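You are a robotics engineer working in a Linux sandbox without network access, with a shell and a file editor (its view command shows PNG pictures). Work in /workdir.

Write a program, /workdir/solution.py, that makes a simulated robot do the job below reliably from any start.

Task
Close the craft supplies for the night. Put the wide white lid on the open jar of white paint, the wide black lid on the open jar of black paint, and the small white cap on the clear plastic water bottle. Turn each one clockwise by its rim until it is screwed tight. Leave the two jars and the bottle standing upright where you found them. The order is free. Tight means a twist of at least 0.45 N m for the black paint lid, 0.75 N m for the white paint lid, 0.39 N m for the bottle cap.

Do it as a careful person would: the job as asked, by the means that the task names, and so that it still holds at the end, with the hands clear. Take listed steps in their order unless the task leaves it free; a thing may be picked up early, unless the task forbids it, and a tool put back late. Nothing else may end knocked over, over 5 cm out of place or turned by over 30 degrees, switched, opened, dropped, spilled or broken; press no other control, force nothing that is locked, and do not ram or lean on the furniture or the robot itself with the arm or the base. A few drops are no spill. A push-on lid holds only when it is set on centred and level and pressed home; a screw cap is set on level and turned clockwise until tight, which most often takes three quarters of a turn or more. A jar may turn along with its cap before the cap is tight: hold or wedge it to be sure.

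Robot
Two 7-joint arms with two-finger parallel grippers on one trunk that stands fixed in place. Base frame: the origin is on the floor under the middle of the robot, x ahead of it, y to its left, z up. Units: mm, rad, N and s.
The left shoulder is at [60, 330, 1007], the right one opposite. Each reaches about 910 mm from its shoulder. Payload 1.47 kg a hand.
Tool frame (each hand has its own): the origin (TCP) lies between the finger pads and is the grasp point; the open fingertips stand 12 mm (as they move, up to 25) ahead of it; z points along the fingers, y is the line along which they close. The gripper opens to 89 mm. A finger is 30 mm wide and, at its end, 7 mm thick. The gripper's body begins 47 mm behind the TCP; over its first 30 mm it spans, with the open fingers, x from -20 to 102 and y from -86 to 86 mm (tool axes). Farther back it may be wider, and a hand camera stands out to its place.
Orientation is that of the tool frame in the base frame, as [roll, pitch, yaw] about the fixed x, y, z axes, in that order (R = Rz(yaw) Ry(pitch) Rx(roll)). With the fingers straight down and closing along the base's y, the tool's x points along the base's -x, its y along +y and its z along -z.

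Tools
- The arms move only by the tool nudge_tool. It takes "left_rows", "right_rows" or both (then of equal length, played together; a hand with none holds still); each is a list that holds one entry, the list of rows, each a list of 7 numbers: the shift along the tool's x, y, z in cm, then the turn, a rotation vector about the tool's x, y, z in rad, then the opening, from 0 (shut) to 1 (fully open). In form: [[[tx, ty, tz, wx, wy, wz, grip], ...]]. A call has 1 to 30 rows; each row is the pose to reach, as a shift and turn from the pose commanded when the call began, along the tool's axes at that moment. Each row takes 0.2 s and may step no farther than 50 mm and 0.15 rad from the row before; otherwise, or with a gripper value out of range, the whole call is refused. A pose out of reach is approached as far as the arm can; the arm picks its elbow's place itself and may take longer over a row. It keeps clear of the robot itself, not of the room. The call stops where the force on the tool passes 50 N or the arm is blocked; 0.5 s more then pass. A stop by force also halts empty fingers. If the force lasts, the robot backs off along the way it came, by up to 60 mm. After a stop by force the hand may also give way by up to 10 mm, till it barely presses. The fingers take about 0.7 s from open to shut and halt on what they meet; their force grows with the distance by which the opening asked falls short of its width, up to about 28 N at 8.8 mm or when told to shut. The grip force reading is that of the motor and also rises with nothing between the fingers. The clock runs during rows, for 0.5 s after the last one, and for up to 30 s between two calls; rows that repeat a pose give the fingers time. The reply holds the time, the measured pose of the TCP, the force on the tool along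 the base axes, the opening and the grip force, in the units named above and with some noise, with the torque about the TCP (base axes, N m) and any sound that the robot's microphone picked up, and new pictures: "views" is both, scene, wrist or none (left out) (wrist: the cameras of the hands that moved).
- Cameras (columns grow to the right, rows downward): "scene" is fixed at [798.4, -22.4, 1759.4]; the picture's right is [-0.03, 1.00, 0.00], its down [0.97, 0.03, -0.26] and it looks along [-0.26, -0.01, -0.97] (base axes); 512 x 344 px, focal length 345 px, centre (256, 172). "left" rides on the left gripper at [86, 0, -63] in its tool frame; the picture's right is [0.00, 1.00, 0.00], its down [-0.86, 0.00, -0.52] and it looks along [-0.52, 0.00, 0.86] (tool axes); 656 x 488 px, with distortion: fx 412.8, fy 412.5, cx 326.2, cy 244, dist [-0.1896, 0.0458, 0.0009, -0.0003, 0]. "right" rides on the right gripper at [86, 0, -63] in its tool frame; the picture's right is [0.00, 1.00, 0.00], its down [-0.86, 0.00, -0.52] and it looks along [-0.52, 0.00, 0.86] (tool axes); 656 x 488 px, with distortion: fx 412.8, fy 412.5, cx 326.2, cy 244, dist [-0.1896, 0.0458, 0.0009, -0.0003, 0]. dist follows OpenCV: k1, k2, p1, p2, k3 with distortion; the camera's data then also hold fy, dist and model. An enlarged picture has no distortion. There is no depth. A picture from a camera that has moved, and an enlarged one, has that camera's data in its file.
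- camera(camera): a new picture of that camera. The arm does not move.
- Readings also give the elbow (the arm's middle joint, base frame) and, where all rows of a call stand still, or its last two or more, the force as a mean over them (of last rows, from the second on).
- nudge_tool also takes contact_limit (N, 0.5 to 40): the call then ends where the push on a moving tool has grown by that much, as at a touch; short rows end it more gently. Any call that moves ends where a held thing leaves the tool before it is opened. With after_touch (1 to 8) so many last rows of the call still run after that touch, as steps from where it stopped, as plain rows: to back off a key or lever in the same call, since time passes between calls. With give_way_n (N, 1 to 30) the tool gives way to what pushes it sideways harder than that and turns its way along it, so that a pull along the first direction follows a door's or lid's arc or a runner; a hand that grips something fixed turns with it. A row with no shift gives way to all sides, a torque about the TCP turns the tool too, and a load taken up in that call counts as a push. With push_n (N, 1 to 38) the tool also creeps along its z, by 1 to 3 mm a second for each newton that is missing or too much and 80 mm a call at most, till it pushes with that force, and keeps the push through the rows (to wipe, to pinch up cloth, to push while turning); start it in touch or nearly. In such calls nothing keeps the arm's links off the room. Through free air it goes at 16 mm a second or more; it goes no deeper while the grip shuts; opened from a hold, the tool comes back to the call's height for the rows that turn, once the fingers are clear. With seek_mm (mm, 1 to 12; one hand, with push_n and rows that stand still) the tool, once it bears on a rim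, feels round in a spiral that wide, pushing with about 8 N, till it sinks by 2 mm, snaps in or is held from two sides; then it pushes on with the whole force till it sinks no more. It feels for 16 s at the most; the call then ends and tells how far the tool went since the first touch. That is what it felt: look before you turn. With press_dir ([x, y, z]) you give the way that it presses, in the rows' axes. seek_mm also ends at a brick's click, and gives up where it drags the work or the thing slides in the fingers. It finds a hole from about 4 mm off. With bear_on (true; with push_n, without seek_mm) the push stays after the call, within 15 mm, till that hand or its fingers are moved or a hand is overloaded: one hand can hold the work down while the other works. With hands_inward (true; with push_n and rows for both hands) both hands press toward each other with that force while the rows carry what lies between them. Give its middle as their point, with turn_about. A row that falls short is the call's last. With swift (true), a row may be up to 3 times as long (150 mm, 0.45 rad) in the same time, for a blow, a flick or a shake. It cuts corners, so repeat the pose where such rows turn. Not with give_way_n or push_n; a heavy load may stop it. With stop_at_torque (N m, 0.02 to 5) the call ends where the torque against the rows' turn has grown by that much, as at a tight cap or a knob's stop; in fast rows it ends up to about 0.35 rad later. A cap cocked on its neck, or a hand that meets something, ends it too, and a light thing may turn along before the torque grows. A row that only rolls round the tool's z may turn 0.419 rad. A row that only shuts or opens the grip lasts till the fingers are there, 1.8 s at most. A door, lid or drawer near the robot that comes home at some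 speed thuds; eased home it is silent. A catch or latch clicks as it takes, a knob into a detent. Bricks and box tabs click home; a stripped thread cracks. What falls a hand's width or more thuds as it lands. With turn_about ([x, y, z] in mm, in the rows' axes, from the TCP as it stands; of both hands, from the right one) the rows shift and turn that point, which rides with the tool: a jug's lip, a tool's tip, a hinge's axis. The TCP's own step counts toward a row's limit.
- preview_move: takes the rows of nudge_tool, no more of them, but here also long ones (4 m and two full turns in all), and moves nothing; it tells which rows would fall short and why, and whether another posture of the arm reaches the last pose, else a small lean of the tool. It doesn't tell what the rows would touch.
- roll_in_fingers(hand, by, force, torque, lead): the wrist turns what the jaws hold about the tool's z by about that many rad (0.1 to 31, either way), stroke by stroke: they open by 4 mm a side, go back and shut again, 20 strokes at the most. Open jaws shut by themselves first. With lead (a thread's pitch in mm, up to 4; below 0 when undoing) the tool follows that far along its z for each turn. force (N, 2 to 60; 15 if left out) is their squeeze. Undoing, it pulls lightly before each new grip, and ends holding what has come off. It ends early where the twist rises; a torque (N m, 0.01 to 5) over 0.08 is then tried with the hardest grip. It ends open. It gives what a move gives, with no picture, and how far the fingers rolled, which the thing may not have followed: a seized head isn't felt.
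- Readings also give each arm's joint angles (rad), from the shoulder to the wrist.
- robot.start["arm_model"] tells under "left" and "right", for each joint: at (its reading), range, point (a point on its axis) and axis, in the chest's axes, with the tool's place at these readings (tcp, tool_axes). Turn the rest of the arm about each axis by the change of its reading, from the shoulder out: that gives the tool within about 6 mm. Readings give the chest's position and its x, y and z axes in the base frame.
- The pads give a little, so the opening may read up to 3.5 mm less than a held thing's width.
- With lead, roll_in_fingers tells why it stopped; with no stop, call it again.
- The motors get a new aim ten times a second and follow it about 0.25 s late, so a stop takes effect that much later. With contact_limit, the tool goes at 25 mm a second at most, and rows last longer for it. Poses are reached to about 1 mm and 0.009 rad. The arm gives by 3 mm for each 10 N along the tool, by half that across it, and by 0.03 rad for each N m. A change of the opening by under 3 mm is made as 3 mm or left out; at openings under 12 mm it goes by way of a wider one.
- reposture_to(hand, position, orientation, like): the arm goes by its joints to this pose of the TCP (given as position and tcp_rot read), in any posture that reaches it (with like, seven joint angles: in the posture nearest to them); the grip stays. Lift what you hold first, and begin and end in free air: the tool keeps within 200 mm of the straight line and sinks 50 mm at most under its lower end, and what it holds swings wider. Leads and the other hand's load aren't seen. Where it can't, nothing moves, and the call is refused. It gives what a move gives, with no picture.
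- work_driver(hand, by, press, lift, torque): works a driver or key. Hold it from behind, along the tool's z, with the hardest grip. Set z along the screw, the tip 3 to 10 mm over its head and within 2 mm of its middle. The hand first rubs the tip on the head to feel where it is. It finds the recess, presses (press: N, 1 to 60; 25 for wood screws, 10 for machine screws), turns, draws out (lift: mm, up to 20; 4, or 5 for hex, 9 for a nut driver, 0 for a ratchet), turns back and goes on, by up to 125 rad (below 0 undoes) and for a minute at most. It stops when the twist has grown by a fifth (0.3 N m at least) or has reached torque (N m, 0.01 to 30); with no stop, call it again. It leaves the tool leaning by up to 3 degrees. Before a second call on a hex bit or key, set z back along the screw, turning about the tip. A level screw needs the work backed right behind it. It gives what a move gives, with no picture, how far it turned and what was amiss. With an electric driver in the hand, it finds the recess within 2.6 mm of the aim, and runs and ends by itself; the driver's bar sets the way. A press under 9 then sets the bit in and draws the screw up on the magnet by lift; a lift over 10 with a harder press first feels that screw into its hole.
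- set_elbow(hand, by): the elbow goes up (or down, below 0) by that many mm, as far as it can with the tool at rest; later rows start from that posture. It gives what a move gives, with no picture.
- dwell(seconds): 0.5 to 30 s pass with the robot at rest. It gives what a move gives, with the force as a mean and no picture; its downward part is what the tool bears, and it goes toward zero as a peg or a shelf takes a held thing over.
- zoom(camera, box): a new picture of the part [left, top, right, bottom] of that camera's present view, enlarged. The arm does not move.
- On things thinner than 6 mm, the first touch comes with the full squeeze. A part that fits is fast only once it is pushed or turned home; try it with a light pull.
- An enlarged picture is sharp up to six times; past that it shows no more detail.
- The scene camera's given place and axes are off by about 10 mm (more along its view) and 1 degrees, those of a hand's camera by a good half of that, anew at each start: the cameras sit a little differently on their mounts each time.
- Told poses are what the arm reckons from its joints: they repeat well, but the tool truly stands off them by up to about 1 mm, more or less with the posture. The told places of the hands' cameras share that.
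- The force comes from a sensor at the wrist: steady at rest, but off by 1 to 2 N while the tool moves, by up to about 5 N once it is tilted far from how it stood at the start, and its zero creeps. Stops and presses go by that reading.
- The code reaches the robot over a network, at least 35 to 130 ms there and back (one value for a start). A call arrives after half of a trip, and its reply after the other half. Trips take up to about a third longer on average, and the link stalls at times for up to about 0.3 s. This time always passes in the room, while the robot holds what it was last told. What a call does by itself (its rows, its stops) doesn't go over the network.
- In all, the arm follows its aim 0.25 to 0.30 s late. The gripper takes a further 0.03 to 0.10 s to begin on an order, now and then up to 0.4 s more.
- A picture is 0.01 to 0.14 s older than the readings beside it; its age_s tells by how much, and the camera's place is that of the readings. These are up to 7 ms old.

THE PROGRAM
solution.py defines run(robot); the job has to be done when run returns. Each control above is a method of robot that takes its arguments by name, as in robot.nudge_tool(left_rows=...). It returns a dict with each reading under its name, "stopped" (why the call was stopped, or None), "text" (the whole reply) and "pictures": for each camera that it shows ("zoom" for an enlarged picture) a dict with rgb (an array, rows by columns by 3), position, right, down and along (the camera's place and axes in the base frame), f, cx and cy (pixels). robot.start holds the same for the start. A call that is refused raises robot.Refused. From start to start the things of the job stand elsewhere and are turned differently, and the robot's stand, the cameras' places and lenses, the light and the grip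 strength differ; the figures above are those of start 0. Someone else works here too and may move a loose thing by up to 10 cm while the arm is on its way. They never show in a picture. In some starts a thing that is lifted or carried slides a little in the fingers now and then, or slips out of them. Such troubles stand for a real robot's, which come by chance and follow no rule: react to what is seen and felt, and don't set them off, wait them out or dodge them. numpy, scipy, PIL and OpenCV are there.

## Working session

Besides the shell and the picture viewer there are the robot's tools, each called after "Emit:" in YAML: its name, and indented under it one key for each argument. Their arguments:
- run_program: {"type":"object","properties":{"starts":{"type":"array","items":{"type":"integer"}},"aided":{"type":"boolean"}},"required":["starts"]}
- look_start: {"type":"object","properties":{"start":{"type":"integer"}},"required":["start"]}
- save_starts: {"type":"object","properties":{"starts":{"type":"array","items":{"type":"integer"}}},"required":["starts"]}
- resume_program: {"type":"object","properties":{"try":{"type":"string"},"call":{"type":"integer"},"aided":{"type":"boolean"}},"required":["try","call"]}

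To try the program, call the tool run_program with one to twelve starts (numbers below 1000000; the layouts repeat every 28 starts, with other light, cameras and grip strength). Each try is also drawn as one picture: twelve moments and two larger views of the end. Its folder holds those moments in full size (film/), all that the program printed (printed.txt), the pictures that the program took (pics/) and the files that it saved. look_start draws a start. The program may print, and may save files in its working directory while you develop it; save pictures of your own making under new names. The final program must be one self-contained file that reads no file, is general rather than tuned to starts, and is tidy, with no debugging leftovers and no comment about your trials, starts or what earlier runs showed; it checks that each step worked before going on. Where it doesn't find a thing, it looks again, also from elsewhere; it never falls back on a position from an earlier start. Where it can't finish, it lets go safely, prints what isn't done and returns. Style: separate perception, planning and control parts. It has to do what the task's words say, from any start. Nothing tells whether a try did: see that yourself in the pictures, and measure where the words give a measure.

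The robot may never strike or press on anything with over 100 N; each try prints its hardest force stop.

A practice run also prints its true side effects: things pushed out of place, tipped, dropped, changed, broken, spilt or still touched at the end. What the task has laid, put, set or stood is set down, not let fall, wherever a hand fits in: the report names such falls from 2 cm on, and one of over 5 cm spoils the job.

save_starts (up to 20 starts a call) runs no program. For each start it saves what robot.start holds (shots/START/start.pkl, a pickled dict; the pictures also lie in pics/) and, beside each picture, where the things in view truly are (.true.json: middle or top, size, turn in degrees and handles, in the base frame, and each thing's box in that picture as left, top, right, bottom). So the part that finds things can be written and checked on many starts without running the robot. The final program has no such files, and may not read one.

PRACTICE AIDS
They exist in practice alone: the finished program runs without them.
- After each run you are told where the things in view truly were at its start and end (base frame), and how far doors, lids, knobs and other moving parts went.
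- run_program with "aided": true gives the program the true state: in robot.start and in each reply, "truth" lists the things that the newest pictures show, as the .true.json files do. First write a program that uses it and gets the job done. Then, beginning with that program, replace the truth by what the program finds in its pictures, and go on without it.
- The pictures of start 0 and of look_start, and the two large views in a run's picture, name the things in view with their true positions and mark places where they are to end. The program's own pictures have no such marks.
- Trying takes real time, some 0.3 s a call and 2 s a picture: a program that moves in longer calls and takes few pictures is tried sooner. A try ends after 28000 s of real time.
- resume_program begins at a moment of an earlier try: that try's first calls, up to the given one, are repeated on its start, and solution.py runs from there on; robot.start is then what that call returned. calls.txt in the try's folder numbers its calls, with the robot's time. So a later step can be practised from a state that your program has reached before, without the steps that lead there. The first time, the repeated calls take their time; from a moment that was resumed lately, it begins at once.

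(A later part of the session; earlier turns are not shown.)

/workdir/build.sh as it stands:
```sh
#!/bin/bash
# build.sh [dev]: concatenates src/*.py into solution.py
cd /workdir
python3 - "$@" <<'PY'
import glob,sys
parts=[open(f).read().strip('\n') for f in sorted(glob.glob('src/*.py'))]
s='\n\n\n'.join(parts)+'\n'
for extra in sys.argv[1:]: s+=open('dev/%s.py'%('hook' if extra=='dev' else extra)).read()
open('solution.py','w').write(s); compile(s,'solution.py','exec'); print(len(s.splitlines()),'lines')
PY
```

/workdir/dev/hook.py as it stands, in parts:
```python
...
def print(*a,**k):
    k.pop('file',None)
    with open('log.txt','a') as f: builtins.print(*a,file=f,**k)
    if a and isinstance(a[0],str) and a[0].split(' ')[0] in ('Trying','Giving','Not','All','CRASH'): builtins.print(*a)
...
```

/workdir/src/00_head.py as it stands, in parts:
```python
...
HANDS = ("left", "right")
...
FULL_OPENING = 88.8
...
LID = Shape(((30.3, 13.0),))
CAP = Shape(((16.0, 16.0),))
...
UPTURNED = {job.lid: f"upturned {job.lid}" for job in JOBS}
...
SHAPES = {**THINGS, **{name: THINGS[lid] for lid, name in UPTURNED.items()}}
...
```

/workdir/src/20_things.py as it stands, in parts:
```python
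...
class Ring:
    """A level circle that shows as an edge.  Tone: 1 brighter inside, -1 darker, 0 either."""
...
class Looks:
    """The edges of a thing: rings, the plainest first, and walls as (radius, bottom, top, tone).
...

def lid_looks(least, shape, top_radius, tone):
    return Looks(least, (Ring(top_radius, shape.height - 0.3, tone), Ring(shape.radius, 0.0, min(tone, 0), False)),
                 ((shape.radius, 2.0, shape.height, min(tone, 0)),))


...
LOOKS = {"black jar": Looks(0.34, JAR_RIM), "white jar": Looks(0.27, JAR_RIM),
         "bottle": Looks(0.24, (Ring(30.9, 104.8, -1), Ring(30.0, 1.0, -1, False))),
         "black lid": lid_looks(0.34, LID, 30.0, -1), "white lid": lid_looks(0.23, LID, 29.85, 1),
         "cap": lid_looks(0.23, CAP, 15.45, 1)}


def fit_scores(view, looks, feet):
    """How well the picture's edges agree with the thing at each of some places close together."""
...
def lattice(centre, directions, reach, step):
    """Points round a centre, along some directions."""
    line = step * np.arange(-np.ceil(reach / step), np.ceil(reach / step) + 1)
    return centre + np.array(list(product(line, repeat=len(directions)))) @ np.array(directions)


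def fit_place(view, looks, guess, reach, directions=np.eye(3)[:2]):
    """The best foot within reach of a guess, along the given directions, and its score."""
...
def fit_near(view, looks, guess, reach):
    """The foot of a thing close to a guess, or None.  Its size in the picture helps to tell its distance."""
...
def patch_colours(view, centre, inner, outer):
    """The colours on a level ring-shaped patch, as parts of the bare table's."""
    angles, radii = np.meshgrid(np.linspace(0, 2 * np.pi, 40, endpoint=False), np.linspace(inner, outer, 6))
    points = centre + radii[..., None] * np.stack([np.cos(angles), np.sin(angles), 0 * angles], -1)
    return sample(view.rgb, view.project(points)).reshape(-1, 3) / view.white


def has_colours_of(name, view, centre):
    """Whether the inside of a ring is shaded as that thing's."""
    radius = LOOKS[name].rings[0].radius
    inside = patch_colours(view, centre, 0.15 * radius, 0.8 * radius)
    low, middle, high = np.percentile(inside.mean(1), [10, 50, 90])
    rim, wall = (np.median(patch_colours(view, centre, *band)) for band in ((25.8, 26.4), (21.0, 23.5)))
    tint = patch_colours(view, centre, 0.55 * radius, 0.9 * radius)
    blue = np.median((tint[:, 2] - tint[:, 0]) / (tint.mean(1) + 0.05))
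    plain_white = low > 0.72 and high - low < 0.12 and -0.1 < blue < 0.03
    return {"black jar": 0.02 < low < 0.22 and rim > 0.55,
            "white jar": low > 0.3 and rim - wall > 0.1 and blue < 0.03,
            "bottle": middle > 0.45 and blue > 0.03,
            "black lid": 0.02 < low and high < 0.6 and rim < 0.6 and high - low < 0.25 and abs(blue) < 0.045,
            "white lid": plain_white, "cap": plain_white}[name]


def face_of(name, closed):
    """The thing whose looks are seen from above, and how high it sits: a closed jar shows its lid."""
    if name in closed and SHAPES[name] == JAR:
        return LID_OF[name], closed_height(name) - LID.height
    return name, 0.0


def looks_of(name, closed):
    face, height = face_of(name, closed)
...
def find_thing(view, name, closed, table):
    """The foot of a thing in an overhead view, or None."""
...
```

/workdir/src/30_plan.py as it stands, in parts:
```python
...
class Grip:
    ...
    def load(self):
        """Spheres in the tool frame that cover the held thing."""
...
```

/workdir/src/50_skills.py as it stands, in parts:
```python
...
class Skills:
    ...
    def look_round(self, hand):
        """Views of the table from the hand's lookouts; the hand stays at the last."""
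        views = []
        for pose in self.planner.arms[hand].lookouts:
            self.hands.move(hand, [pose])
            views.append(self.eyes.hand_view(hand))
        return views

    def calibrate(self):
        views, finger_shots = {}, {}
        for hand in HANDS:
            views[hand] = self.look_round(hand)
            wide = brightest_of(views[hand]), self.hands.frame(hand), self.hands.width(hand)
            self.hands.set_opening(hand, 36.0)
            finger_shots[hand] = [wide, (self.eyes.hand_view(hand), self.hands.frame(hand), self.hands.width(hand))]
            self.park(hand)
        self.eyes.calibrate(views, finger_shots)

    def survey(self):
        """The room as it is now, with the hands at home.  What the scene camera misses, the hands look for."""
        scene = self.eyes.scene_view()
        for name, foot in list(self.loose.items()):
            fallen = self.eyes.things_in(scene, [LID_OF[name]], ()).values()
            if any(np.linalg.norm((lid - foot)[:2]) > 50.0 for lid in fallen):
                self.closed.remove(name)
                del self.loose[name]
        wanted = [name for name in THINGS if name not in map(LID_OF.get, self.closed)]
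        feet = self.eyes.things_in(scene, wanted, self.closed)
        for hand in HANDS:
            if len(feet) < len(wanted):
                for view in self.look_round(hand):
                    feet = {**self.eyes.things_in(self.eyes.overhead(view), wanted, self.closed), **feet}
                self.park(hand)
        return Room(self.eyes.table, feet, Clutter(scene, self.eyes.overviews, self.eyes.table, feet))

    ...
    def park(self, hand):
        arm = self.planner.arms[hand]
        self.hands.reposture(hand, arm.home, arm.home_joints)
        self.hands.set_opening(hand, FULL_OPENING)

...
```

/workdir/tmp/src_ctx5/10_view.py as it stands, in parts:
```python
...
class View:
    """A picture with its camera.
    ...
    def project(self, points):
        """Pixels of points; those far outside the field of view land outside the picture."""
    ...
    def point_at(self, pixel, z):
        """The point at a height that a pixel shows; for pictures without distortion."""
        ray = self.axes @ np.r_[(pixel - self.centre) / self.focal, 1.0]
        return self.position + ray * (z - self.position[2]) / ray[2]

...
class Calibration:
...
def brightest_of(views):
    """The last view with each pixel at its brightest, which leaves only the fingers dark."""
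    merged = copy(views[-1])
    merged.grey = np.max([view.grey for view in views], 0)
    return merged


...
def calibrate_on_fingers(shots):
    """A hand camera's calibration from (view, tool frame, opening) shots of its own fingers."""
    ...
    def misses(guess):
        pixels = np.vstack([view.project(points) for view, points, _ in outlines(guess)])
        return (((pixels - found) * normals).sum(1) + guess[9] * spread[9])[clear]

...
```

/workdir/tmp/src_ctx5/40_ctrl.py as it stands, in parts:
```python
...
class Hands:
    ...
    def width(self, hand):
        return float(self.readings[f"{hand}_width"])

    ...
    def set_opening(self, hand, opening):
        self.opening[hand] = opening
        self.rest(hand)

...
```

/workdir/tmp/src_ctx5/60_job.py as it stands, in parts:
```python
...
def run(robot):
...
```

```bash
cd /workdir && ls runs/036_start73/pics | grep png; head -20 runs/036_start73/printed.txt | cut -c1-200; cat runs/036_start73/pics/0*_left.json | head -c 1500; python3 - <<'E'
import glob
from PIL import Image
fs=sorted(glob.glob('/workdir/runs/036_start73/pics/0*_left.png'))[1:]+sorted(glob.glob('/workdir/runs/036_start73/pics/0*_right.png'))[1:]
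out=Image.new('RGB',(1640,610))
for i,f in enumerate(fs): out.paste(Image.open(f).resize((410,305)),(410*(i%4),305*(i//4)))
out.save('/workdir/tmp/a.png')
E
```

```text
000_left.png
000_right.png
000_scene.png
007_left.png
010_left.png
012_left.png
014_left.png
019_right.png
022_right.png
024_right.png
026_right.png
solution.py:150: RuntimeWarning: invalid value encountered in sqrt
  return float(np.sqrt(51.4 ** 2 - (opening / 2 - 10.3) ** 2) - 26.5)
CRASH Traceback (most recent call last):
  File "solution.py", line 1837, in run
    try: _run(Spy(robot))
         ~~~~^^^^^^^^^^^^
  File "solution.py", line 1845, in _run
    S.calibrate(); w.look(); true_feet={}
    ~~~~~~~~~~~^^
  File "solution.py", line 1337, in calibrate
    self.eyes.calibrate(views, finger_shots)
    ~~~~~~~~~~~~~~~~~~~^^^^^^^^^^^^^^^^^^^^^
  File "solution.py", line 1757, in g
    r=f(self,*a,**k); G['dt']=time.time()-t
  File "solution.py", line 624, in calibrate
    calibrations = {hand: calibrate_on_fingers(finger_shots[hand]) for hand in HANDS}
                          ~~~~~~~~~~~~~~~~~~~~^^^^^^^^^^^^^^^^^^^^
  File "solution.py", line 337, in calibrate_on_fingers
    fit = least_squares(lambda x: np.r_[misses(x) / max(0.5, reach / 10), x], guess, loss="soft_l1")
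{"position": [292.5, 100.0, 1185.8], "right": [-0.001, 1.0, -0.0001], "down": [0.8562, 0.0009, 0.5166], "along": [0.5166, 0.0004, -0.8562], "f": 412.8, "cx": 326.2, "cy": 244.0, "fy": 412.5, "dist": [-0.1896, 0.0458, 0.0009, -0.0003, 0], "model": "radial", "age_s": 0.026}{"position": [539.7, 253.5, 1180.6], "right": [-0.1729, -0.9849, 0.0053], "down": [-0.82, 0.141, -0.5547], "along": [0.5456, -0.1003, -0.832], "f": 412.8, "cx": 326.2, "cy": 244.0, "fy": 412.5, "dist": [-0.1896, 0.0458, 0.0009, -0.0003, 0], "model": "radial", "age_s": 0.045}{"position": [513.8, 178.3, 1182.0], "right": [-0.7665, -0.6423, -0.0056], "down": [-0.5624, 0.6754, -0.477], "along": [0.3102, -0.3625, -0.8789], "f": 412.8, "cx": 326.2, "cy": 244.0, "fy": 412.5, "dist": [-0.1896, 0.0458, 0.0009, -0.0003, 0], "model": "radial", "age_s": 0.032}{"position": [397.7, 302.1, 1182.6], "right": [-0.863, -0.5053, -0.0036], "down": [-0.4597, 0.7879, -0.4099], "along": [0.21, -0.3521, -0.9122], "f": 412.8, "cx": 326.2, "cy": 244.0, "fy": 412.5, "dist": [-0.1896, 0.0458, 0.0009, -0.0003, 0], "model": "radial", "age_s": 0.029}{"position": [398.0, 302.2, 1182.6], "right": [-0.863, -0.5053, -0.003], "down": [-0.46, 0.7879, -0.4096], "along": [0.2094, -0.3521, -0.9123], "f": 412.8, "cx": 326.2, "cy": 244.0, "fy": 412.5, "dist": [-0.1896, 0.0458, 0.0009, -0.0003, 0], "model": "radial", "age_s": 0.05}
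```

View /workdir/tmp/a.png

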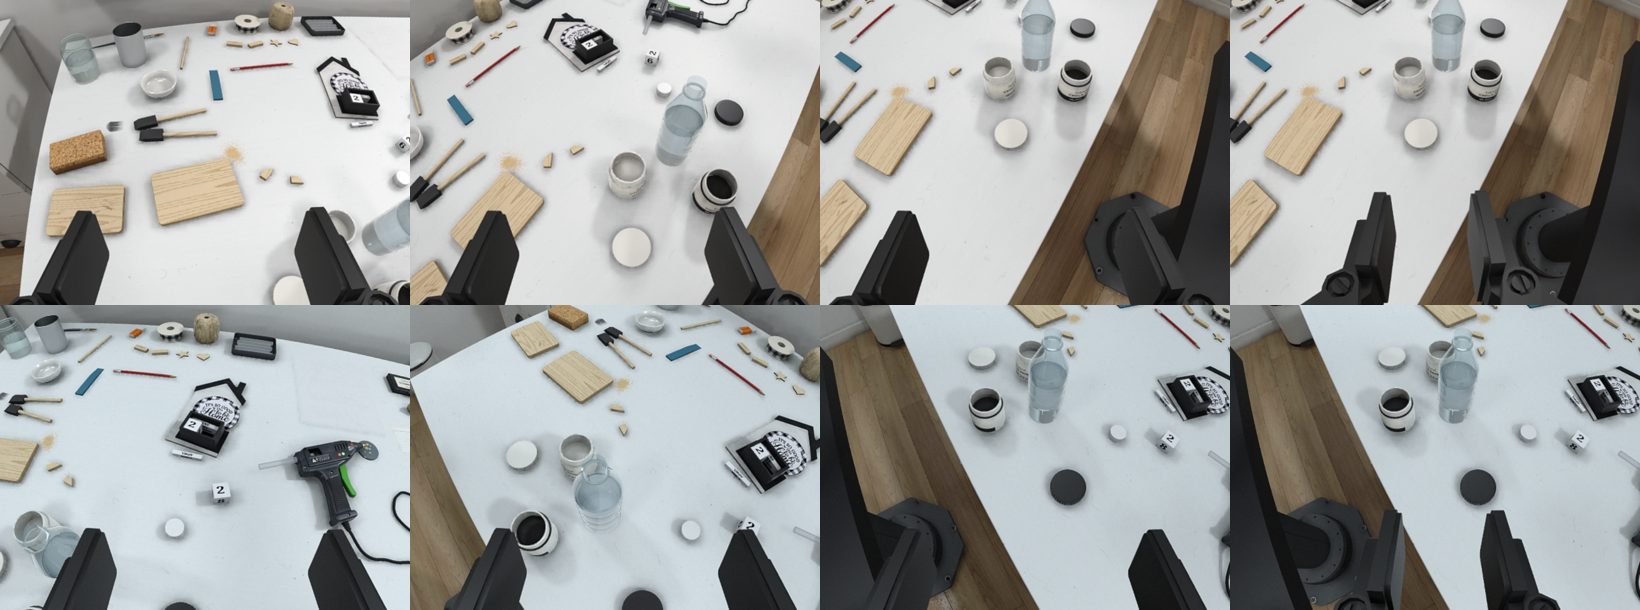

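```bash
cd /workdir && ./build.sh >/dev/null; cat > tmp/cal2.py <<'E'
import pickle,glob,sys,json,re,warnings,numpy as np
sys.path.insert(0,'/workdir'); import solution as S
from PIL import Image
from multiprocessing import Pool
warnings.simplefilter('ignore'); np.set_printoptions(precision=1,suppress=True,linewidth=200)
CAM=np.array([86,0,-63.]); R=np.array([[0,1,0],[-.8562,0,-.5166],[-.5166,0,.8562]]).T
def pic(f):
    d=json.load(open(f[:-4]+'.json')); d['rgb']=np.asarray(Image.open(f).convert('RGB')); return d
def frame(v):
    tool=v.told[1]@R.T; return v.told[0]-tool@CAM,tool
def shots(run,hand):
    fs=sorted(glob.glob(f'{run}/pics/0*_{hand}.png'))[1:5]; vs=[S.View(pic(f)) for f in fs]
    return [(S.brightest_of(vs[:3]),frame(vs[2]),88.8),(vs[3],frame(vs[3]),36.0)]
def one(run):
    out=[]
    for hand in S.HANDS:
        try:
            c=S.calibrate_on_fingers(shots(run,hand)); e=c.error/S.HAND_CAMERA_SPREAD
            out.append('UNKNOWN' if not c.error.any() else '%.1f'%np.abs(e).max())
        except Exception as x: out.append('CRASH')
    return run.split('/')[-1],out
if __name__=='__main__':
    seen={}
    for r in sorted(glob.glob('/workdir/runs/0[23]*')):
        if len(glob.glob(r+'/pics/026_right.png')): seen[int(r.split('start')[1])]=r
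    res=Pool(2).map(one,list(seen.values()))
    print(len(res)); print([r for r in res if any(x in('UNKNOWN','CRASH') or float(x)>2.8 for x in r[1])])
E
OMP_NUM_THREADS=1 timeout 570 python3 tmp/cal2.py
```

```text
57
[('034_start0', ['CRASH', 'UNKNOWN']), ('029_start45', ['1.1', 'UNKNOWN']), ('030_start57', ['0.6', '3.6'])]
```

```bash
cd /workdir && cat > tmp/ed.py <<'E'
def sub(f,a,b):
    s=open('/workdir/'+f).read(); assert s.count(a)==1,(f,a,s.count(a)); open('/workdir/'+f,'w').write(s.replace(a,b))
def between(f,a,b,new):
    s=open('/workdir/'+f).read(); i=s.index(a); j=s.index(b,i); open('/workdir/'+f,'w').write(s[:i]+new+s[j:])
E
python3 - <<'E'
import sys; sys.path.insert(0,'/workdir/tmp')
from ed import *
between('src/50_skills.py','    def calibrate(self):','    def survey(','''    def calibrate(self):
        """Look round with the fingers at two openings, so that their outlines show against the table."""
        views, finger_shots = {}, {hand: [] for hand in HANDS}
        for hand, opening in product(HANDS, (36.0, FULL_OPENING)):
            self.hands.set_opening(hand, opening)
            views[hand] = self.look_round(hand)
            finger_shots[hand].append((brightest_of(views[hand]), self.hands.frame(hand), self.hands.width(hand)))
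            self.park(hand)
        self.eyes.calibrate(views, finger_shots)

''')
sub('src/10_view.py','''        fit = least_squares(lambda x: np.r_[misses(x) / max(0.5, reach / 10), x], guess, loss="soft_l1")
''','''        fit = least_squares(lambda x: np.r_[misses(x) / max(0.5, reach / 10), x], guess,
                            bounds=(-6.0, 6.0), loss="soft_l1")
''')
E
./build.sh; OMP_NUM_THREADS=1 timeout 400 python3 tmp/cal2.py; for n in 70 74 69; do echo == $n; grep -v "^Trying tumble" runs/036_start$n/log.txt | cut -c1-260; done
```

```text
1720 lines
57
[('034_start0', ['CRASH', 'UNKNOWN'])]
== 70
calibrated table 759.1 [-6.2 -4.5  1.8] [ 2.7 -5.3 -4. ] c28 t33
survey {'black jar': ([457.0, 6.0], 0.6), 'white jar': ([394.0, 235.0], 0.6), 'bottle': ([574.0, 32.0], 2.5), 'black lid': ([480.0, -170.0], 0.6), 'white lid': ([480.0, 170.0], 0.4), 'cap': ([620.0, -132.0], 1.9)} c32 t33
  locate black lid moved [-1.8 -2.  -0.9] err [-2.3 -2.4 -1.8] score 0.62
  locate black lid moved [-0.1  0.   0. ] err [-2.4 -2.4 -1.8] score 0.62
  grasped black lid w 60.8 gf 28.0 F [-0.2, 0.0, -0.1] c38 t52
Trying black lid TRUE [464.0, -158.0] yaw 8.0 tilt 180 z [760.0, 773.0] [-36. -38.   0.]
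  locate white lid moved [ 0.7 -0.6  0.4] err [ 0.3 -0.5 -0.5] score 0.32
  locate white lid moved [ 0.2  0.4 -0.2] err [ 0.5 -0.1 -0.7] score 0.20
  grasped white lid w 60.0 gf 27.7 F [0.2, -0.3, 0.3] c53 t85
Trying white lid TRUE [484.0, 158.0] yaw -82.0 tilt 180 z [760.0, 773.0] [-56.  -2.   0.]
RISE left [ 444.8  145.9 1077.7    0.2    0.5] c60 t102
  locate cap moved [-1.3  2.  -1.4] err [-1.6  0.1 -2.3] score 0.42
  locate cap moved [ 0.4  0.4 -0.4] err [-1.2  0.6 -2.7] score 0.28
  grasped cap w 31.6 gf 28.0 F [-0.2, 0.1, 3.2] c68 t116
Trying cap TRUE [620.0, -130.0] yaw -90.0 tilt 0 z [760.0, 776.0] [ 40. -10.   0.]
END c117 t199 real 286
== 74
calibrated table 762.0 [ 0.8 -0.  -5.5] [0.  5.3 2.1] c28 t35
survey {'black jar': ([507.0, -270.0], 1.5), 'white jar': ([476.0, 192.0], 1.4), 'bottle': ([602.0, -82.0], 1.2), 'black lid': ([580.0, -171.0], 0.8), 'white lid': ([580.0, 169.0], nan), 'cap': ([719.0, -131.0], nan)} c32 t35
  locate black lid moved [ 2.3  0.7 -0.7] err [1.9 0.  1.2] score 0.57
  locate black lid moved [-0.2  0.2 -0.1] err [1.7 0.2 1.1] score 0.56
  grasped black lid w 60.7 gf 27.9 F [-0.2, -0.1, 0.0] c38 t54
Trying black lid TRUE [497.0, 65.0] yaw -149.0 tilt 180 z [760.0, 773.0] [-43.  25.   0.]
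  locate white lid moved [ 0.8 -1.5 -1.9] err [ 0.7 -2.2  0. ] score 0.29
  locate white lid moved [-0.3  1.4 -0.5] err [ 0.3 -0.9 -0.5] score 0.34
  grasped white lid w 60.7 gf 27.6 F [0.7, 1.7, 0.7] c54 t93
Trying white lid TRUE [609.0, 212.0] yaw 116.0 tilt 180 z [760.0, 773.0] [-11.  52.   0.]
Trying no plan cap
END c87 t150 real 216
== 69
calibrated table 760.2 [-2.9 -0.5  2. ] [  0.9   3.  -17.7] c30 t33
survey {'black jar': ([387.0, 136.0], 1.1), 'white jar': ([720.0, 29.0], 1.8), 'bottle': ([809.0, 154.0], 1.4), 'black lid': ([480.0, -120.0], 0.5), 'white lid': ([479.0, 219.0], 1.5), 'cap': ([618.0, -82.0], 2.2)} c36 t33
  locate black lid moved [-1.5 -1.6 -0.6] err [-1.9 -1.2 -0.4] score 0.58
  locate black lid moved [-0.3  0.1 -0.4] err [-2.2 -1.1 -0.9] score 0.57
  grasped black lid w 60.9 gf 27.6 F [-0.6, -0.3, 0.2] c42 t52
   STOP stopped in row 8 (right hand): the held thing left the tool; the commanded pose is now the measured one c43 t52
MOVEFAIL from [ 480.7  -120.    786.      0.47    2.05] to [482.16  -8.94 818.18   0.46   0.49] ended [ 480.4  -119.4   885.9     0.47    2.06] [ 0.29  0.49  0.21  1.61 -0.08  1.54  0.06] ["right joints allow a turn about the tool's z of: [3.142, -3.84]", 'sto
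Trying failed the right hand was stopped: stopped in row 8 (right hand): the held thing left the tool; the commanded pose is now the measured one
  set down [ 478.1 -120.6  859.4] weights [] c44 t56
  locate black lid moved [ -9.7 -12.   -1.1] err [-2.1 -1.6 -0.9] score 0.61
  locate black lid moved [-0.4 -0.3  0. ] err [-2.5 -1.9 -0.9] score 0.59
Trying black lid TRUE [463.0, -42.0] yaw 6.0 tilt 180 z [760.0, 773.0] [-37. -42.   0.]
  locate white lid moved [ 2.   0.  -0.3] err [ 1.  -1.1 -0.1] score 0.30
  locate white lid moved [-0.4 -0.5 -0.2] err [ 0.7 -1.6 -0.3] score 0.19
  grasped white lid w 60.5 gf 28.1 F [0.1, 0.0, 0.1] c71 t113
   STOP stopped in row 5 (left hand): the held thing left the tool; the commanded pose is now the measured one c73 t117
MOVEFAIL from [483.3  216.8  786.7   -0.53   2.06] to [522.7  169.94 818.18  -0.52   0.49] ended [ 524.1   170.2  1036.3    -0.52    0.49] [ 1.41 -0.58 -0.86  2.68  0.83 -0.41 -1.12] ["left joints allow a turn about the tool's z of: [3.665, -5.236]", 'heard: t
Trying failed the left hand was stopped: stopped in row 5 (left hand): the held thing left the tool; the commanded pose is now the measured one
  set down [ 541.4  160.2 1027.1] weights [] c74 t120
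MOVEFAIL from [ 524.4   170.4  1035.8    -0.52    0.49] to [ 570.12  143.63 1110.9    -0.52    2.06] ended [ 565.    146.3  1103.3    -0.52    1.9 ] [ 0.32  0.83  0.26  0.39 -0.24  2.26 -0.12] ['left hand out of reach, approached as far as the arm can: row 13 
Trying again, because the left hand fell short of its aim.
RISE left [ 564.5  146.6 1103.8   -0.5    1.9] c77 t126
Trying failed the white lid is not where it was seen
  locate cap moved [-0.3  1.6 -0.3] err [-1.8  0.  -0.1] score 0.37
  locate cap moved [-1.9  1.  -1.6] err [-3.7  1.  -1.7] score 0.26
  grasped cap w 31.3 gf 27.8 F [0.3, 0.6, 2.4] c90 t152
Trying cap TRUE [616.0, -37.0] yaw 158.0 tilt 180 z [760.0, 776.0] [-4.  3.  0.]
END c130 t221 real 289
```

```bash
cd /workdir && cat > tmp/up1.py <<'E'
import pickle,glob,sys,numpy as np,cv2
sys.path.insert(0,'/workdir'); import solution as S
from PIL import Image
np.set_printoptions(precision=2,suppress=True,linewidth=250)
fs=sorted(glob.glob('/workdir/runs/036_*/99_upscene.pkl')); out=np.zeros((4*180,len(fs)*180,3),np.uint8)
for i,f in enumerate(fs):
    d=pickle.load(open(f,'rb')); v=S.View(d['scene'],d['errors']['scene'])
    for j,n in enumerate(('black lid','white lid','cap','white jar')):
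        foot=d['up'].get(n,d['feet'][n]); u,w=np.rint(v.project(foot+S.SHAPES[n].height*S.UP)).astype(int)
        c=np.pad(d['scene']['rgb'],((45,45),(45,45),(0,0)))[w:w+90,u:u+90]; out[180*j:180*j+180,180*i:180*i+180]=cv2.resize(c,(180,180),interpolation=cv2.INTER_CUBIC)
Image.fromarray(out).save('/workdir/tmp/a.png')
E
python3 tmp/up1.py
```

```text
(no output)
```

View /workdir/tmp/a.png

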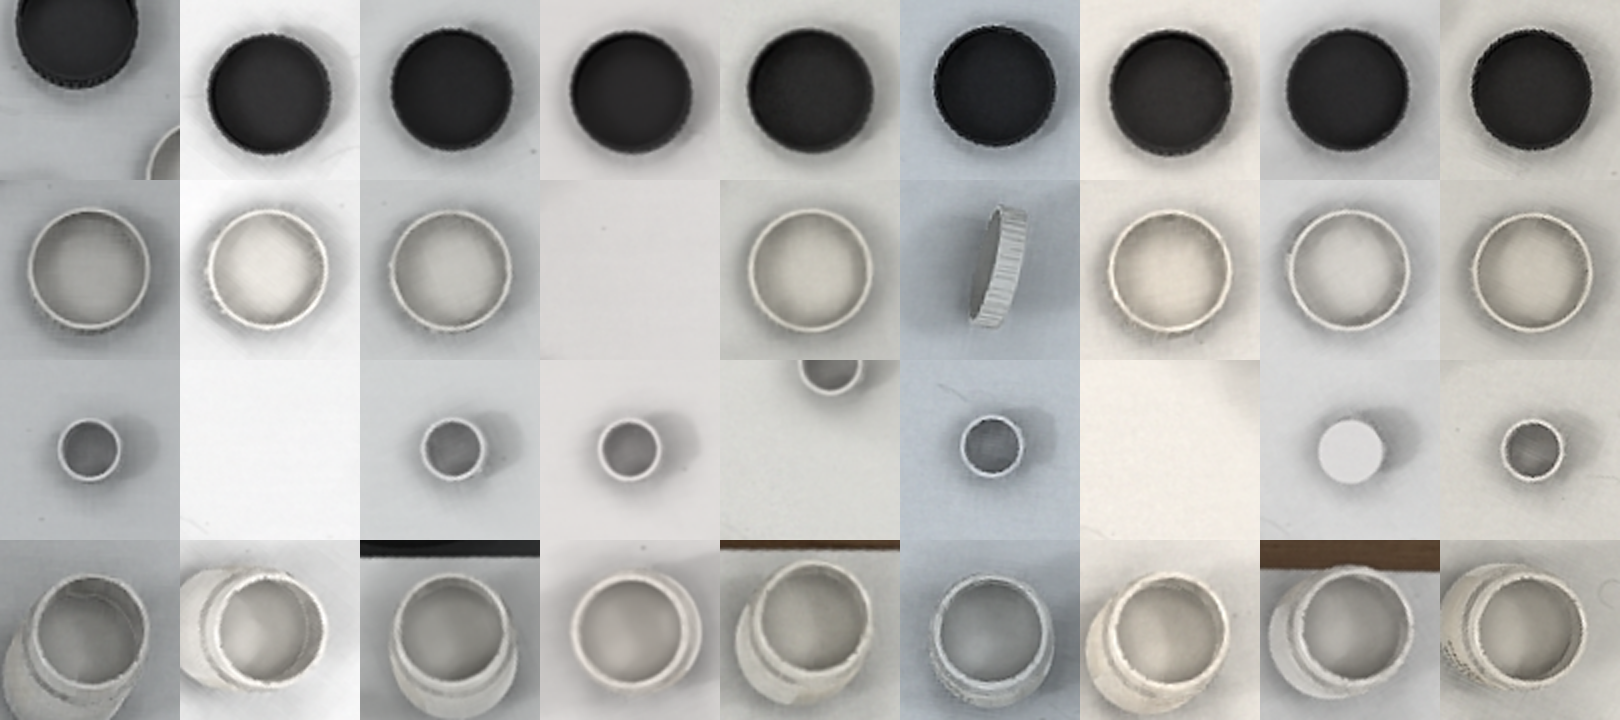

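```bash
cd /workdir && cat > tmp/up2.py <<'E'
import pickle,glob,sys,numpy as np,cv2
sys.path.insert(0,'/workdir'); import solution as S
np.set_printoptions(precision=2,suppress=True,linewidth=250)
L={'black lid':S.Looks(0,(S.Ring(30.2,12.9,-1),)),'white lid':S.Looks(0,(S.Ring(30.1,12.9,1),S.Ring(28.2,12.9,-1))),'cap':S.Looks(0,(S.Ring(15.9,15.9,1),S.Ring(14,15.9,-1)))}
P={}
for f in sorted(glob.glob('/workdir/runs/036_*/99_upscene.pkl')):
    d=pickle.load(open(f,'rb')); v=S.View(d['scene'],d['errors']['scene']); v0=pickle.load(open(f.replace('99_upscene','01_survey'),'rb')); v1=S.View(v0['scene'],v0['errors']['scene'])
    for n in L:
        R=S.SHAPES[n].radius; rs=R+np.arange(-12,3.1,1)
        prof=lambda v,c:np.array([np.median(S.patch_colours(v,c,r,r+.01)) for r in np.r_[3,rs]])
        P.setdefault(n+' upright',[]).append(prof(v1,v0['feet'][n]+S.SHAPES[n].height*S.UP))
        if n in d['up']:
            foot,sc=S.fit_place(v,L[n],d['up'][n],5)
            if sc>0.25: P.setdefault(n,[]).append(prof(v,foot+S.SHAPES[n].height*S.UP)); print(n,'%.2f'%sc,end='; ')
    print()
for n in sorted(P): print(n,np.r_[3,np.arange(-12,3.1,1)]); print(np.array(P[n])[:4 if 'upright' in n else 9])
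E
python3 tmp/up2.py
```

```text
white lid 0.65; cap 0.62; 
black lid 0.86; white lid 0.68; 
black lid 0.83; white lid 0.66; cap 0.60; 
black lid 0.82; cap 0.59; 
black lid 0.79; white lid 0.66; 
black lid 0.84; cap 0.67; 
black lid 0.83; white lid 0.66; 
black lid 0.83; white lid 0.70; 
black lid 0.86; white lid 0.72; cap 0.66; 
black lid [  3. -12. -11. -10.  -9.  -8.  -7.  -6.  -5.  -4.  -3.  -2.  -1.   0.   1.   2.   3.]
[[0.22 0.19 0.19 0.18 0.17 0.16 0.16 0.15 0.15 0.14 0.13 0.18 0.26 0.47 0.74 0.77 0.78]
 [0.19 0.17 0.17 0.16 0.15 0.15 0.14 0.14 0.14 0.13 0.14 0.18 0.26 0.49 0.69 0.75 0.75]
 [0.2  0.17 0.16 0.16 0.16 0.15 0.15 0.14 0.14 0.14 0.15 0.19 0.25 0.43 0.68 0.77 0.77]
 [0.21 0.18 0.17 0.16 0.16 0.15 0.15 0.14 0.14 0.13 0.13 0.18 0.24 0.42 0.64 0.75 0.76]
 [0.2  0.17 0.17 0.16 0.15 0.15 0.14 0.13 0.13 0.13 0.13 0.17 0.19 0.44 0.73 0.77 0.77]
 [0.21 0.19 0.19 0.18 0.18 0.17 0.17 0.16 0.16 0.15 0.16 0.21 0.23 0.37 0.63 0.77 0.77]
 [0.2  0.19 0.18 0.17 0.17 0.16 0.16 0.15 0.15 0.15 0.14 0.18 0.25 0.49 0.69 0.73 0.73]
 [0.22 0.19 0.18 0.17 0.17 0.17 0.16 0.16 0.15 0.15 0.15 0.18 0.23 0.49 0.77 0.77 0.76]]
black lid upright [  3. -12. -11. -10.  -9.  -8.  -7.  -6.  -5.  -4.  -3.  -2.  -1.   0.   1.   2.   3.]
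[[0.23 0.23 0.23 0.23 0.23 0.23 0.23 0.23 0.23 0.23 0.22 0.22 0.26 0.57 0.75 0.76 0.76]
 [0.23 0.23 0.22 0.22 0.22 0.22 0.23 0.22 0.23 0.23 0.23 0.22 0.31 0.58 0.75 0.76 0.76]
 [0.22 0.22 0.22 0.22 0.22 0.22 0.22 0.22 0.22 0.22 0.22 0.21 0.27 0.49 0.67 0.74 0.76]
 [0.22 0.22 0.22 0.22 0.22 0.22 0.22 0.22 0.22 0.22 0.22 0.22 0.32 0.55 0.71 0.75 0.77]]
cap [  3. -12. -11. -10.  -9.  -8.  -7.  -6.  -5.  -4.  -3.  -2.  -1.   0.   1.   2.   3.]
[[0.56 0.56 0.55 0.54 0.53 0.52 0.52 0.52 0.52 0.51 0.61 0.92 1.03 0.87 0.78 0.79 0.81]
 [0.58 0.58 0.57 0.56 0.55 0.54 0.53 0.52 0.51 0.53 0.64 0.91 1.   0.89 0.8  0.8  0.82]
 [0.58 0.58 0.57 0.56 0.56 0.54 0.53 0.52 0.51 0.54 0.66 0.9  0.98 0.88 0.79 0.8  0.82]
 [0.61 0.6  0.59 0.57 0.55 0.54 0.54 0.54 0.52 0.5  0.58 0.92 1.04 0.87 0.77 0.79 0.81]
 [0.61 0.6  0.6  0.58 0.57 0.55 0.53 0.52 0.5  0.5  0.58 0.92 1.04 0.87 0.78 0.8  0.83]]
cap upright [  3. -12. -11. -10.  -9.  -8.  -7.  -6.  -5.  -4.  -3.  -2.  -1.   0.   1.   2.   3.]
[[1.04 1.04 1.04 1.04 1.04 1.04 1.04 1.04 1.04 1.04 1.04 1.06 1.01 0.86 0.77 0.8  0.81]
 [1.02 1.02 1.02 1.02 1.02 1.02 1.02 1.02 1.02 1.02 1.02 1.03 0.98 0.84 0.77 0.79 0.81]
 [1.03 1.03 1.03 1.03 1.03 1.03 1.03 1.03 1.03 1.03 1.04 1.04 0.98 0.89 0.81 0.81 0.81]
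 [1.02 1.03 1.03 1.03 1.03 1.03 1.02 1.02 1.02 1.03 1.03 1.02 0.97 0.88 0.82 0.8  0.82]]
white lid [  3. -12. -11. -10.  -9.  -8.  -7.  -6.  -5.  -4.  -3.  -2.  -1.   0.   1.   2.   3.]
[[0.91 0.77 0.75 0.73 0.71 0.69 0.67 0.66 0.66 0.65 0.68 0.88 0.98 0.85 0.71 0.72 0.72]
 [0.95 0.84 0.82 0.79 0.76 0.74 0.71 0.69 0.67 0.68 0.73 0.9  0.96 0.84 0.76 0.76 0.77]
 [0.94 0.81 0.79 0.76 0.73 0.7  0.69 0.67 0.65 0.64 0.7  0.88 0.94 0.81 0.72 0.72 0.74]
 [0.93 0.81 0.79 0.76 0.74 0.71 0.7  0.68 0.66 0.64 0.69 0.85 0.94 0.85 0.74 0.71 0.73]
 [0.93 0.79 0.77 0.74 0.72 0.71 0.69 0.67 0.65 0.64 0.7  0.89 0.96 0.84 0.74 0.72 0.74]
 [0.98 0.86 0.84 0.81 0.78 0.75 0.72 0.71 0.7  0.69 0.75 0.94 1.   0.84 0.77 0.77 0.79]
 [0.95 0.83 0.8  0.77 0.74 0.72 0.69 0.67 0.65 0.63 0.66 0.89 0.99 0.84 0.73 0.73 0.75]]
white lid upright [  3. -12. -11. -10.  -9.  -8.  -7.  -6.  -5.  -4.  -3.  -2.  -1.   0.   1.   2.   3.]
[[0.97 0.96 0.96 0.95 0.95 0.95 0.95 0.95 0.95 0.95 0.95 0.96 0.92 0.78 0.67 0.65 0.69]
 [1.   1.   1.   1.   1.   1.   1.   1.   0.99 0.99 1.   1.   0.94 0.8  0.72 0.72 0.72]
 [0.98 0.98 0.98 0.98 0.98 0.98 0.98 0.98 0.98 0.98 0.98 0.97 0.93 0.81 0.72 0.72 0.74]
 [0.99 0.99 0.99 0.99 0.99 0.99 0.99 0.99 0.99 1.   1.   0.99 0.94 0.84 0.76 0.75 0.75]]
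```

```bash
cd /workdir && python3 - <<'E'
import sys; sys.path.insert(0,'/workdir/tmp')
from ed import *
sub('src/20_things.py','''def lid_looks(least, shape, top_radius, tone):
    return Looks(least, (Ring(top_radius, shape.height - 0.3, tone), Ring(shape.radius, 0.0, min(tone, 0), False)),
                 ((shape.radius, 2.0, shape.height, min(tone, 0)),))
''','''def lid_looks(least, shape, *circles):
    """From the (radius, tone) of the circles on a lid's upper side, the outermost first."""
    tone = min(circles[0][1], 0)
    upper = [Ring(radius, shape.height - 0.3, shade) for radius, shade in circles]
    return Looks(least, (*upper, Ring(shape.radius, 0.0, tone, False)), ((shape.radius, 2.0, shape.height, tone),))
''')
sub('src/20_things.py','''         "black lid": lid_looks(0.34, LID, 30.0, -1), "white lid": lid_looks(0.23, LID, 29.85, 1),
         "cap": lid_looks(0.23, CAP, 15.45, 1)}
''','''         "black lid": lid_looks(0.34, LID, (30.0, -1)),
         "white lid": lid_looks(0.23, LID, (29.85, 1)),
         "cap": lid_looks(0.23, CAP, (15.45, 1)),
         "upturned black lid": lid_looks(0.34, LID, (30.0, -1)),
         "upturned white lid": lid_looks(0.23, LID, (30.0, 1), (27.9, -1)),
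         "upturned cap": lid_looks(0.23, CAP, (15.7, 1), (13.6, -1))}
''')
between('src/20_things.py','def has_colours_of(','def face_of(','''def has_colours_of(name, view, centre):
    """Whether the inside of a ring is shaded as that thing's."""
    def shade(inner, outer):
        return np.median(patch_colours(view, centre, inner, outer))

    radius = LOOKS[name].rings[0].radius
    inside = patch_colours(view, centre, 0.15 * radius, 0.8 * radius)
    low, middle, high = np.percentile(inside.mean(1), [10, 50, 90])
    rim, wall = shade(25.8, 26.4), shade(21.0, 23.5)
    core, hollow, lip = shade(0.0, 6.0), shade(radius - 5.5, radius - 3.5), shade(radius - 1.3, radius - 0.7)
    tint = patch_colours(view, centre, 0.55 * radius, 0.9 * radius)
    blue = np.median((tint[:, 2] - tint[:, 0]) / (tint.mean(1) + 0.05))
    plain_black = 0.02 < low and high < 0.6 and rim < 0.6 and high - low < 0.25 and abs(blue) < 0.045
    plain_white = low > 0.72 and high - low < 0.12 and -0.1 < blue < 0.03
    white_hollow = low > 0.3 and lip - hollow > 0.17 and -0.15 < blue < 0.03
    return {"black jar": 0.02 < low < 0.22 and rim > 0.55,
            "white jar": low > 0.3 and rim - wall > 0.1 and blue < 0.03,
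            "bottle": middle > 0.45 and blue > 0.03,
            "black lid": plain_black, "white lid": plain_white, "cap": plain_white,
            "upturned black lid": plain_black and hollow < 0.85 * core,
            "upturned white lid": white_hollow, "upturned cap": white_hollow}[name]


''')
E
./build.sh; cat > tmp/up3.py <<'E'
import pickle,glob,sys,numpy as np,cv2,re
sys.path.insert(0,'/workdir'); import solution as S
from multiprocessing import Pool
from collections import Counter
np.set_printoptions(precision=1,suppress=True,linewidth=250)
def one(f):
    d=pickle.load(open(f,'rb')); v=S.View(d['scene'],d['errors']['scene']); out=[]
    for n in list(S.UPTURNED.values())+(list(S.THINGS) if 'upscene' in f else []):
        foot=S.find_thing(v,n,(),d['table'])
        if foot is not None:
            top=v.project(foot+S.LOOKS[n].rings[0].height*S.UP)
            near=min((np.linalg.norm(v.project(ft+S.LOOKS[m].rings[0].height*S.UP)-top),m) for m,ft in d['feet'].items())
            out.append((n,near[1] if near[0]<12 else str(foot[:2]),round(S.fit_place(v,S.LOOKS[n],foot,1)[1],2)))
    return f[14:],out
if __name__=='__main__':
    for f,o in map(one,sorted(glob.glob('/workdir/runs/036_*/99_upscene.pkl'))): print(f[:11],[x if x[0]!=x[1] else x[0] for x in o])
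    fs=[f for f in sorted(glob.glob('/workdir/runs/0[23]*/*_survey.pkl')) if 'scene' in pickle.load(open(f,'rb'))]; print(len(fs))
    res=Pool(2).map(one,fs); print(Counter(x[:2] for f,o in res for x in o if not x[1].startswith('[')))
    print([(f,x) for f,o in res for x in o if x[1].startswith('[') or x[1]=='black lid'][:40])
E
OMP_NUM_THREADS=1 timeout 570 python3 tmp/up3.py
```

```text
1733 lines
036_start66 [('upturned black lid', '[328.2  -6.4]', 0.63), ('upturned white lid', 'white lid', 0.63), ('upturned cap', 'cap', 0.59), 'black jar', 'white jar', 'bottle', ('black lid', '[328.2  -6.4]', 0.63)]
036_start67 [('upturned black lid', 'black lid', 0.81), ('upturned white lid', 'white lid', 0.64), ('upturned cap', '[619.2  -0.9]', 0.62), 'black jar', 'white jar', 'bottle', 'black lid', ('cap', '[952.7 366.4]', 0.2)]
036_start68 [('upturned black lid', 'black lid', 0.79), ('upturned white lid', 'white lid', 0.62), ('upturned cap', 'cap', 0.58), 'black jar', 'white jar', 'bottle', 'black lid', ('cap', 'white lid', 0.14)]
036_start69 [('upturned black lid', 'black lid', 0.71), ('upturned cap', 'cap', 0.57), 'black jar', 'white jar', 'bottle', 'black lid', ('white lid', '[551.6 143.4]', 0.65)]
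036_start70 [('upturned black lid', 'black lid', 0.71), ('upturned white lid', 'white lid', 0.65), ('upturned cap', '[ 576.7 -120.5]', 0.55), 'black jar', 'white jar', 'bottle', 'black lid', ('cap', 'white lid', 0.25)]
036_start71 [('upturned black lid', 'black lid', 0.8), ('upturned cap', 'cap', 0.66), 'black jar', 'white jar', 'bottle', 'black lid']
036_start72 [('upturned black lid', 'black lid', 0.73), ('upturned white lid', 'white lid', 0.62), ('upturned cap', '[460.  -40.6]', 0.61), 'black jar', 'white jar', 'bottle', 'black lid', ('cap', 'white lid', 0.26)]
036_start74 [('upturned black lid', 'black lid', 0.82), ('upturned white lid', 'white lid', 0.65), 'black jar', 'white jar', 'bottle', 'black lid', 'cap']
036_start75 [('upturned black lid', 'black lid', 0.83), ('upturned white lid', 'white lid', 0.7), ('upturned cap', 'cap', 0.64), 'black jar', 'white jar', 'bottle', 'black lid', ('cap', 'white lid', 0.17)]
283
Counter({('upturned white lid', 'white jar'): 113, ('upturned black lid', 'black lid'): 9})
[('028_start20/03_survey.pkl', ('upturned black lid', 'black lid', 0.66)), ('028_start20/05_survey.pkl', ('upturned black lid', 'black lid', 0.67)), ('028_start20/07_survey.pkl', ('upturned black lid', 'black lid', 0.67)), ('028_start20/09_survey.pkl', ('upturned black lid', 'black lid', 0.67)), ('028_start20/10_survey.pkl', ('upturned black lid', 'black lid', 0.67)), ('028_start20/12_survey.pkl', ('upturned black lid', 'black lid', 0.67)), ('028_start20/13_survey.pkl', ('upturned black lid', 'black lid', 0.67)), ('028_start20/15_survey.pkl', ('upturned black lid', 'black lid', 0.66)), ('028_start20/16_survey.pkl', ('upturned black lid', 'black lid', 0.66)), ('030_start57/07_survey.pkl', ('upturned cap', '[ 732.9 -191.6]', 0.61)), ('030_start57/08_survey.pkl', ('upturned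 cap', '[ 732.9 -191.6]', 0.6))]
```

```bash
cd /workdir && cat > tmp/up4.py <<'E'
import pickle,glob,sys,numpy as np,cv2,re
sys.path.insert(0,'/workdir'); import solution as S
from multiprocessing import Pool
np.set_printoptions(precision=2,suppress=True,linewidth=250)
def feats(v,foot,table):
    L=S.LOOKS['upturned white lid']; f,s=S.fit_place(v,L,foot,2); c=f+L.rings[0].height*S.UP; sh=lambda a,b:np.median(S.patch_colours(v,c,a,b))
    j=v.point_at(v.project(c),table+65.7)-65.7*S.UP
    return [s,S.fit_place(v,S.LOOKS['white jar'],j,2)[1],sh(0,6),sh(24.5,26.5),sh(26.5,27.3),sh(28.7,29.3),sh(31.5,33)]
def one(f):
    d=pickle.load(open(f,'rb')); v=S.View(d['scene'],d['errors']['scene']); foot=S.find_thing(v,'upturned white lid',(),d['table'])
    return None if foot is None else feats(v,foot,d['table'])
if __name__=='__main__':
    print(np.array([r for r in map(one,sorted(glob.glob('/workdir/runs/036_*/99_upscene.pkl'))) if r]))
    fs=[f for f in sorted(glob.glob('/workdir/runs/0[23]*/*_survey.pkl')) if 'scene' in pickle.load(open(f,'rb'))]
    print(np.percentile([r for r in Pool(2).map(one,fs) if r],[0,5,50,95,100],axis=0))
    for f in sorted(glob.glob('/workdir/runs/036_*/*_up.pkl')):
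        d=pickle.load(open(f,'rb')); t=d['truth'].get(d['name'])
        if not t or t['tilt']<170 or np.linalg.norm(d['guess'][:2]-t['centre'][:2])>5: continue
        v=S.View(d['pic'],d['errors'][d['hand']]); L=S.LOOKS['upturned '+d['name']]; foot=S.fit_near(v,L,d['guess']+[2,-2,0],12)
        print(f[18:25],d['name'],None if foot is None else (foot-np.r_[t['centre'][:2],760]).round(1),'%.2f'%(S.fit_scores(v,L,S.lattice(foot,np.eye(3),1,.25)).max() if foot is not None else 0),end=' | ')
E
OMP_NUM_THREADS=1 timeout 570 python3 tmp/up4.py
```

```text
[[0.63 0.35 0.9  0.65 0.65 0.98 0.72]
 [0.64 0.36 0.95 0.68 0.71 0.96 0.76]
 [0.62 0.32 0.94 0.65 0.66 0.94 0.72]
 [0.65 0.31 0.93 0.65 0.66 0.93 0.72]
 [0.62 0.36 0.93 0.65 0.67 0.96 0.72]
 [0.65 0.35 0.98 0.7  0.71 1.   0.77]
 [0.7  0.32 0.95 0.65 0.63 0.99 0.73]]
[[0.29 0.46 0.64 0.62 0.84 0.86 0.67]
 [0.34 0.48 0.66 0.64 0.86 0.88 0.76]
 [0.4  0.56 0.71 0.69 0.89 0.91 0.82]
 [0.44 0.66 0.77 0.73 0.94 0.95 0.87]
 [0.46 0.71 0.78 0.77 0.95 0.99 0.91]]
start66 white lid [1.6 0.6 0.7] 0.44 | start66 white lid [1.8 0.7 0.8] 0.40 | start66 cap [0.4 0.5 0.5] 0.56 | start66 cap [0.5 0.6 0.4] 0.51 | start67 black lid [-0.4 -0.5  0.8] 0.63 | start67 black lid [-0.4 -0.5  0.9] 0.63 | start67 white lid [ 1.9 -0.7  0.5] 0.47 | start67 white lid [ 2.3 -0.3  0.8] 0.43 | start68 black lid [-1.1 -0.8  0.5] 0.54 | start68 black lid [-0.8 -0.7  0.3] 0.52 | start68 white lid [ 0.3 -1.2  0.7] 0.46 | start68 white lid [ 1.2 -1.7  0.9] 0.38 | start68 cap [-0.7 -0.9  0.3] 0.56 | start68 cap [-0.8 -0.4  0.6] 0.47 | start69 black lid [-1.8 -2.  -0.5] 0.56 | start69 black lid [-2.1 -1.5 -0.3] 0.54 | start69 cap [-1.3 -0.8  0.5] 0.53 | start69 cap [-1.6 -0.7  0.4] 0.49 | start70 black lid [-2.3 -1.3 -1.4] 0.58 | start70 black lid [-2.5 -1.4 -1.3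] 0.56 | start70 white lid [ 0.2  0.3 -0.5] 0.41 | start70 white lid [ 0.6  0.3 -0.4] 0.34 | start71 black lid [-1.6 -0.7  0.1] 0.52 | start71 black lid [-1.2 -0.7  0.5] 0.52 | start71 cap [-0.6 -0.3  1. ] 0.52 | start71 cap [-0.9 -0.3  0.8] 0.46 | start72 black lid [-0.3  0.8 -0.2] 0.54 | start72 black lid [-0.4  0.4 -0. ] 0.48 | start72 white lid [ 0.5 -1.3  0.5] 0.46 | start72 white lid [ 0.4 -1.3  0.5] 0.40 | start74 black lid [ 0.1 -0.7  0.1] 0.55 | start74 black lid [ 0.1 -0.9  0.3] 0.48 | start74 white lid [ 0.5 -2.6  0.6] 0.44 | start74 white lid [ 0.3 -2.8  0.5] 0.39 | start75 black lid [-0.4 -0.4  1.8] 0.55 | start75 black lid [-0.4 -0.6  2. ] 0.51 | start75 white lid [ 2.3 -1.   0. ] 0.46 | start75 white lid [ 2.7 -1.2  0.2] 0.36 | start75 cap [-1.9  0.9  0.1] 0.52 | start75 cap [-1.8  1.1  0.1] 0.47 | 
```

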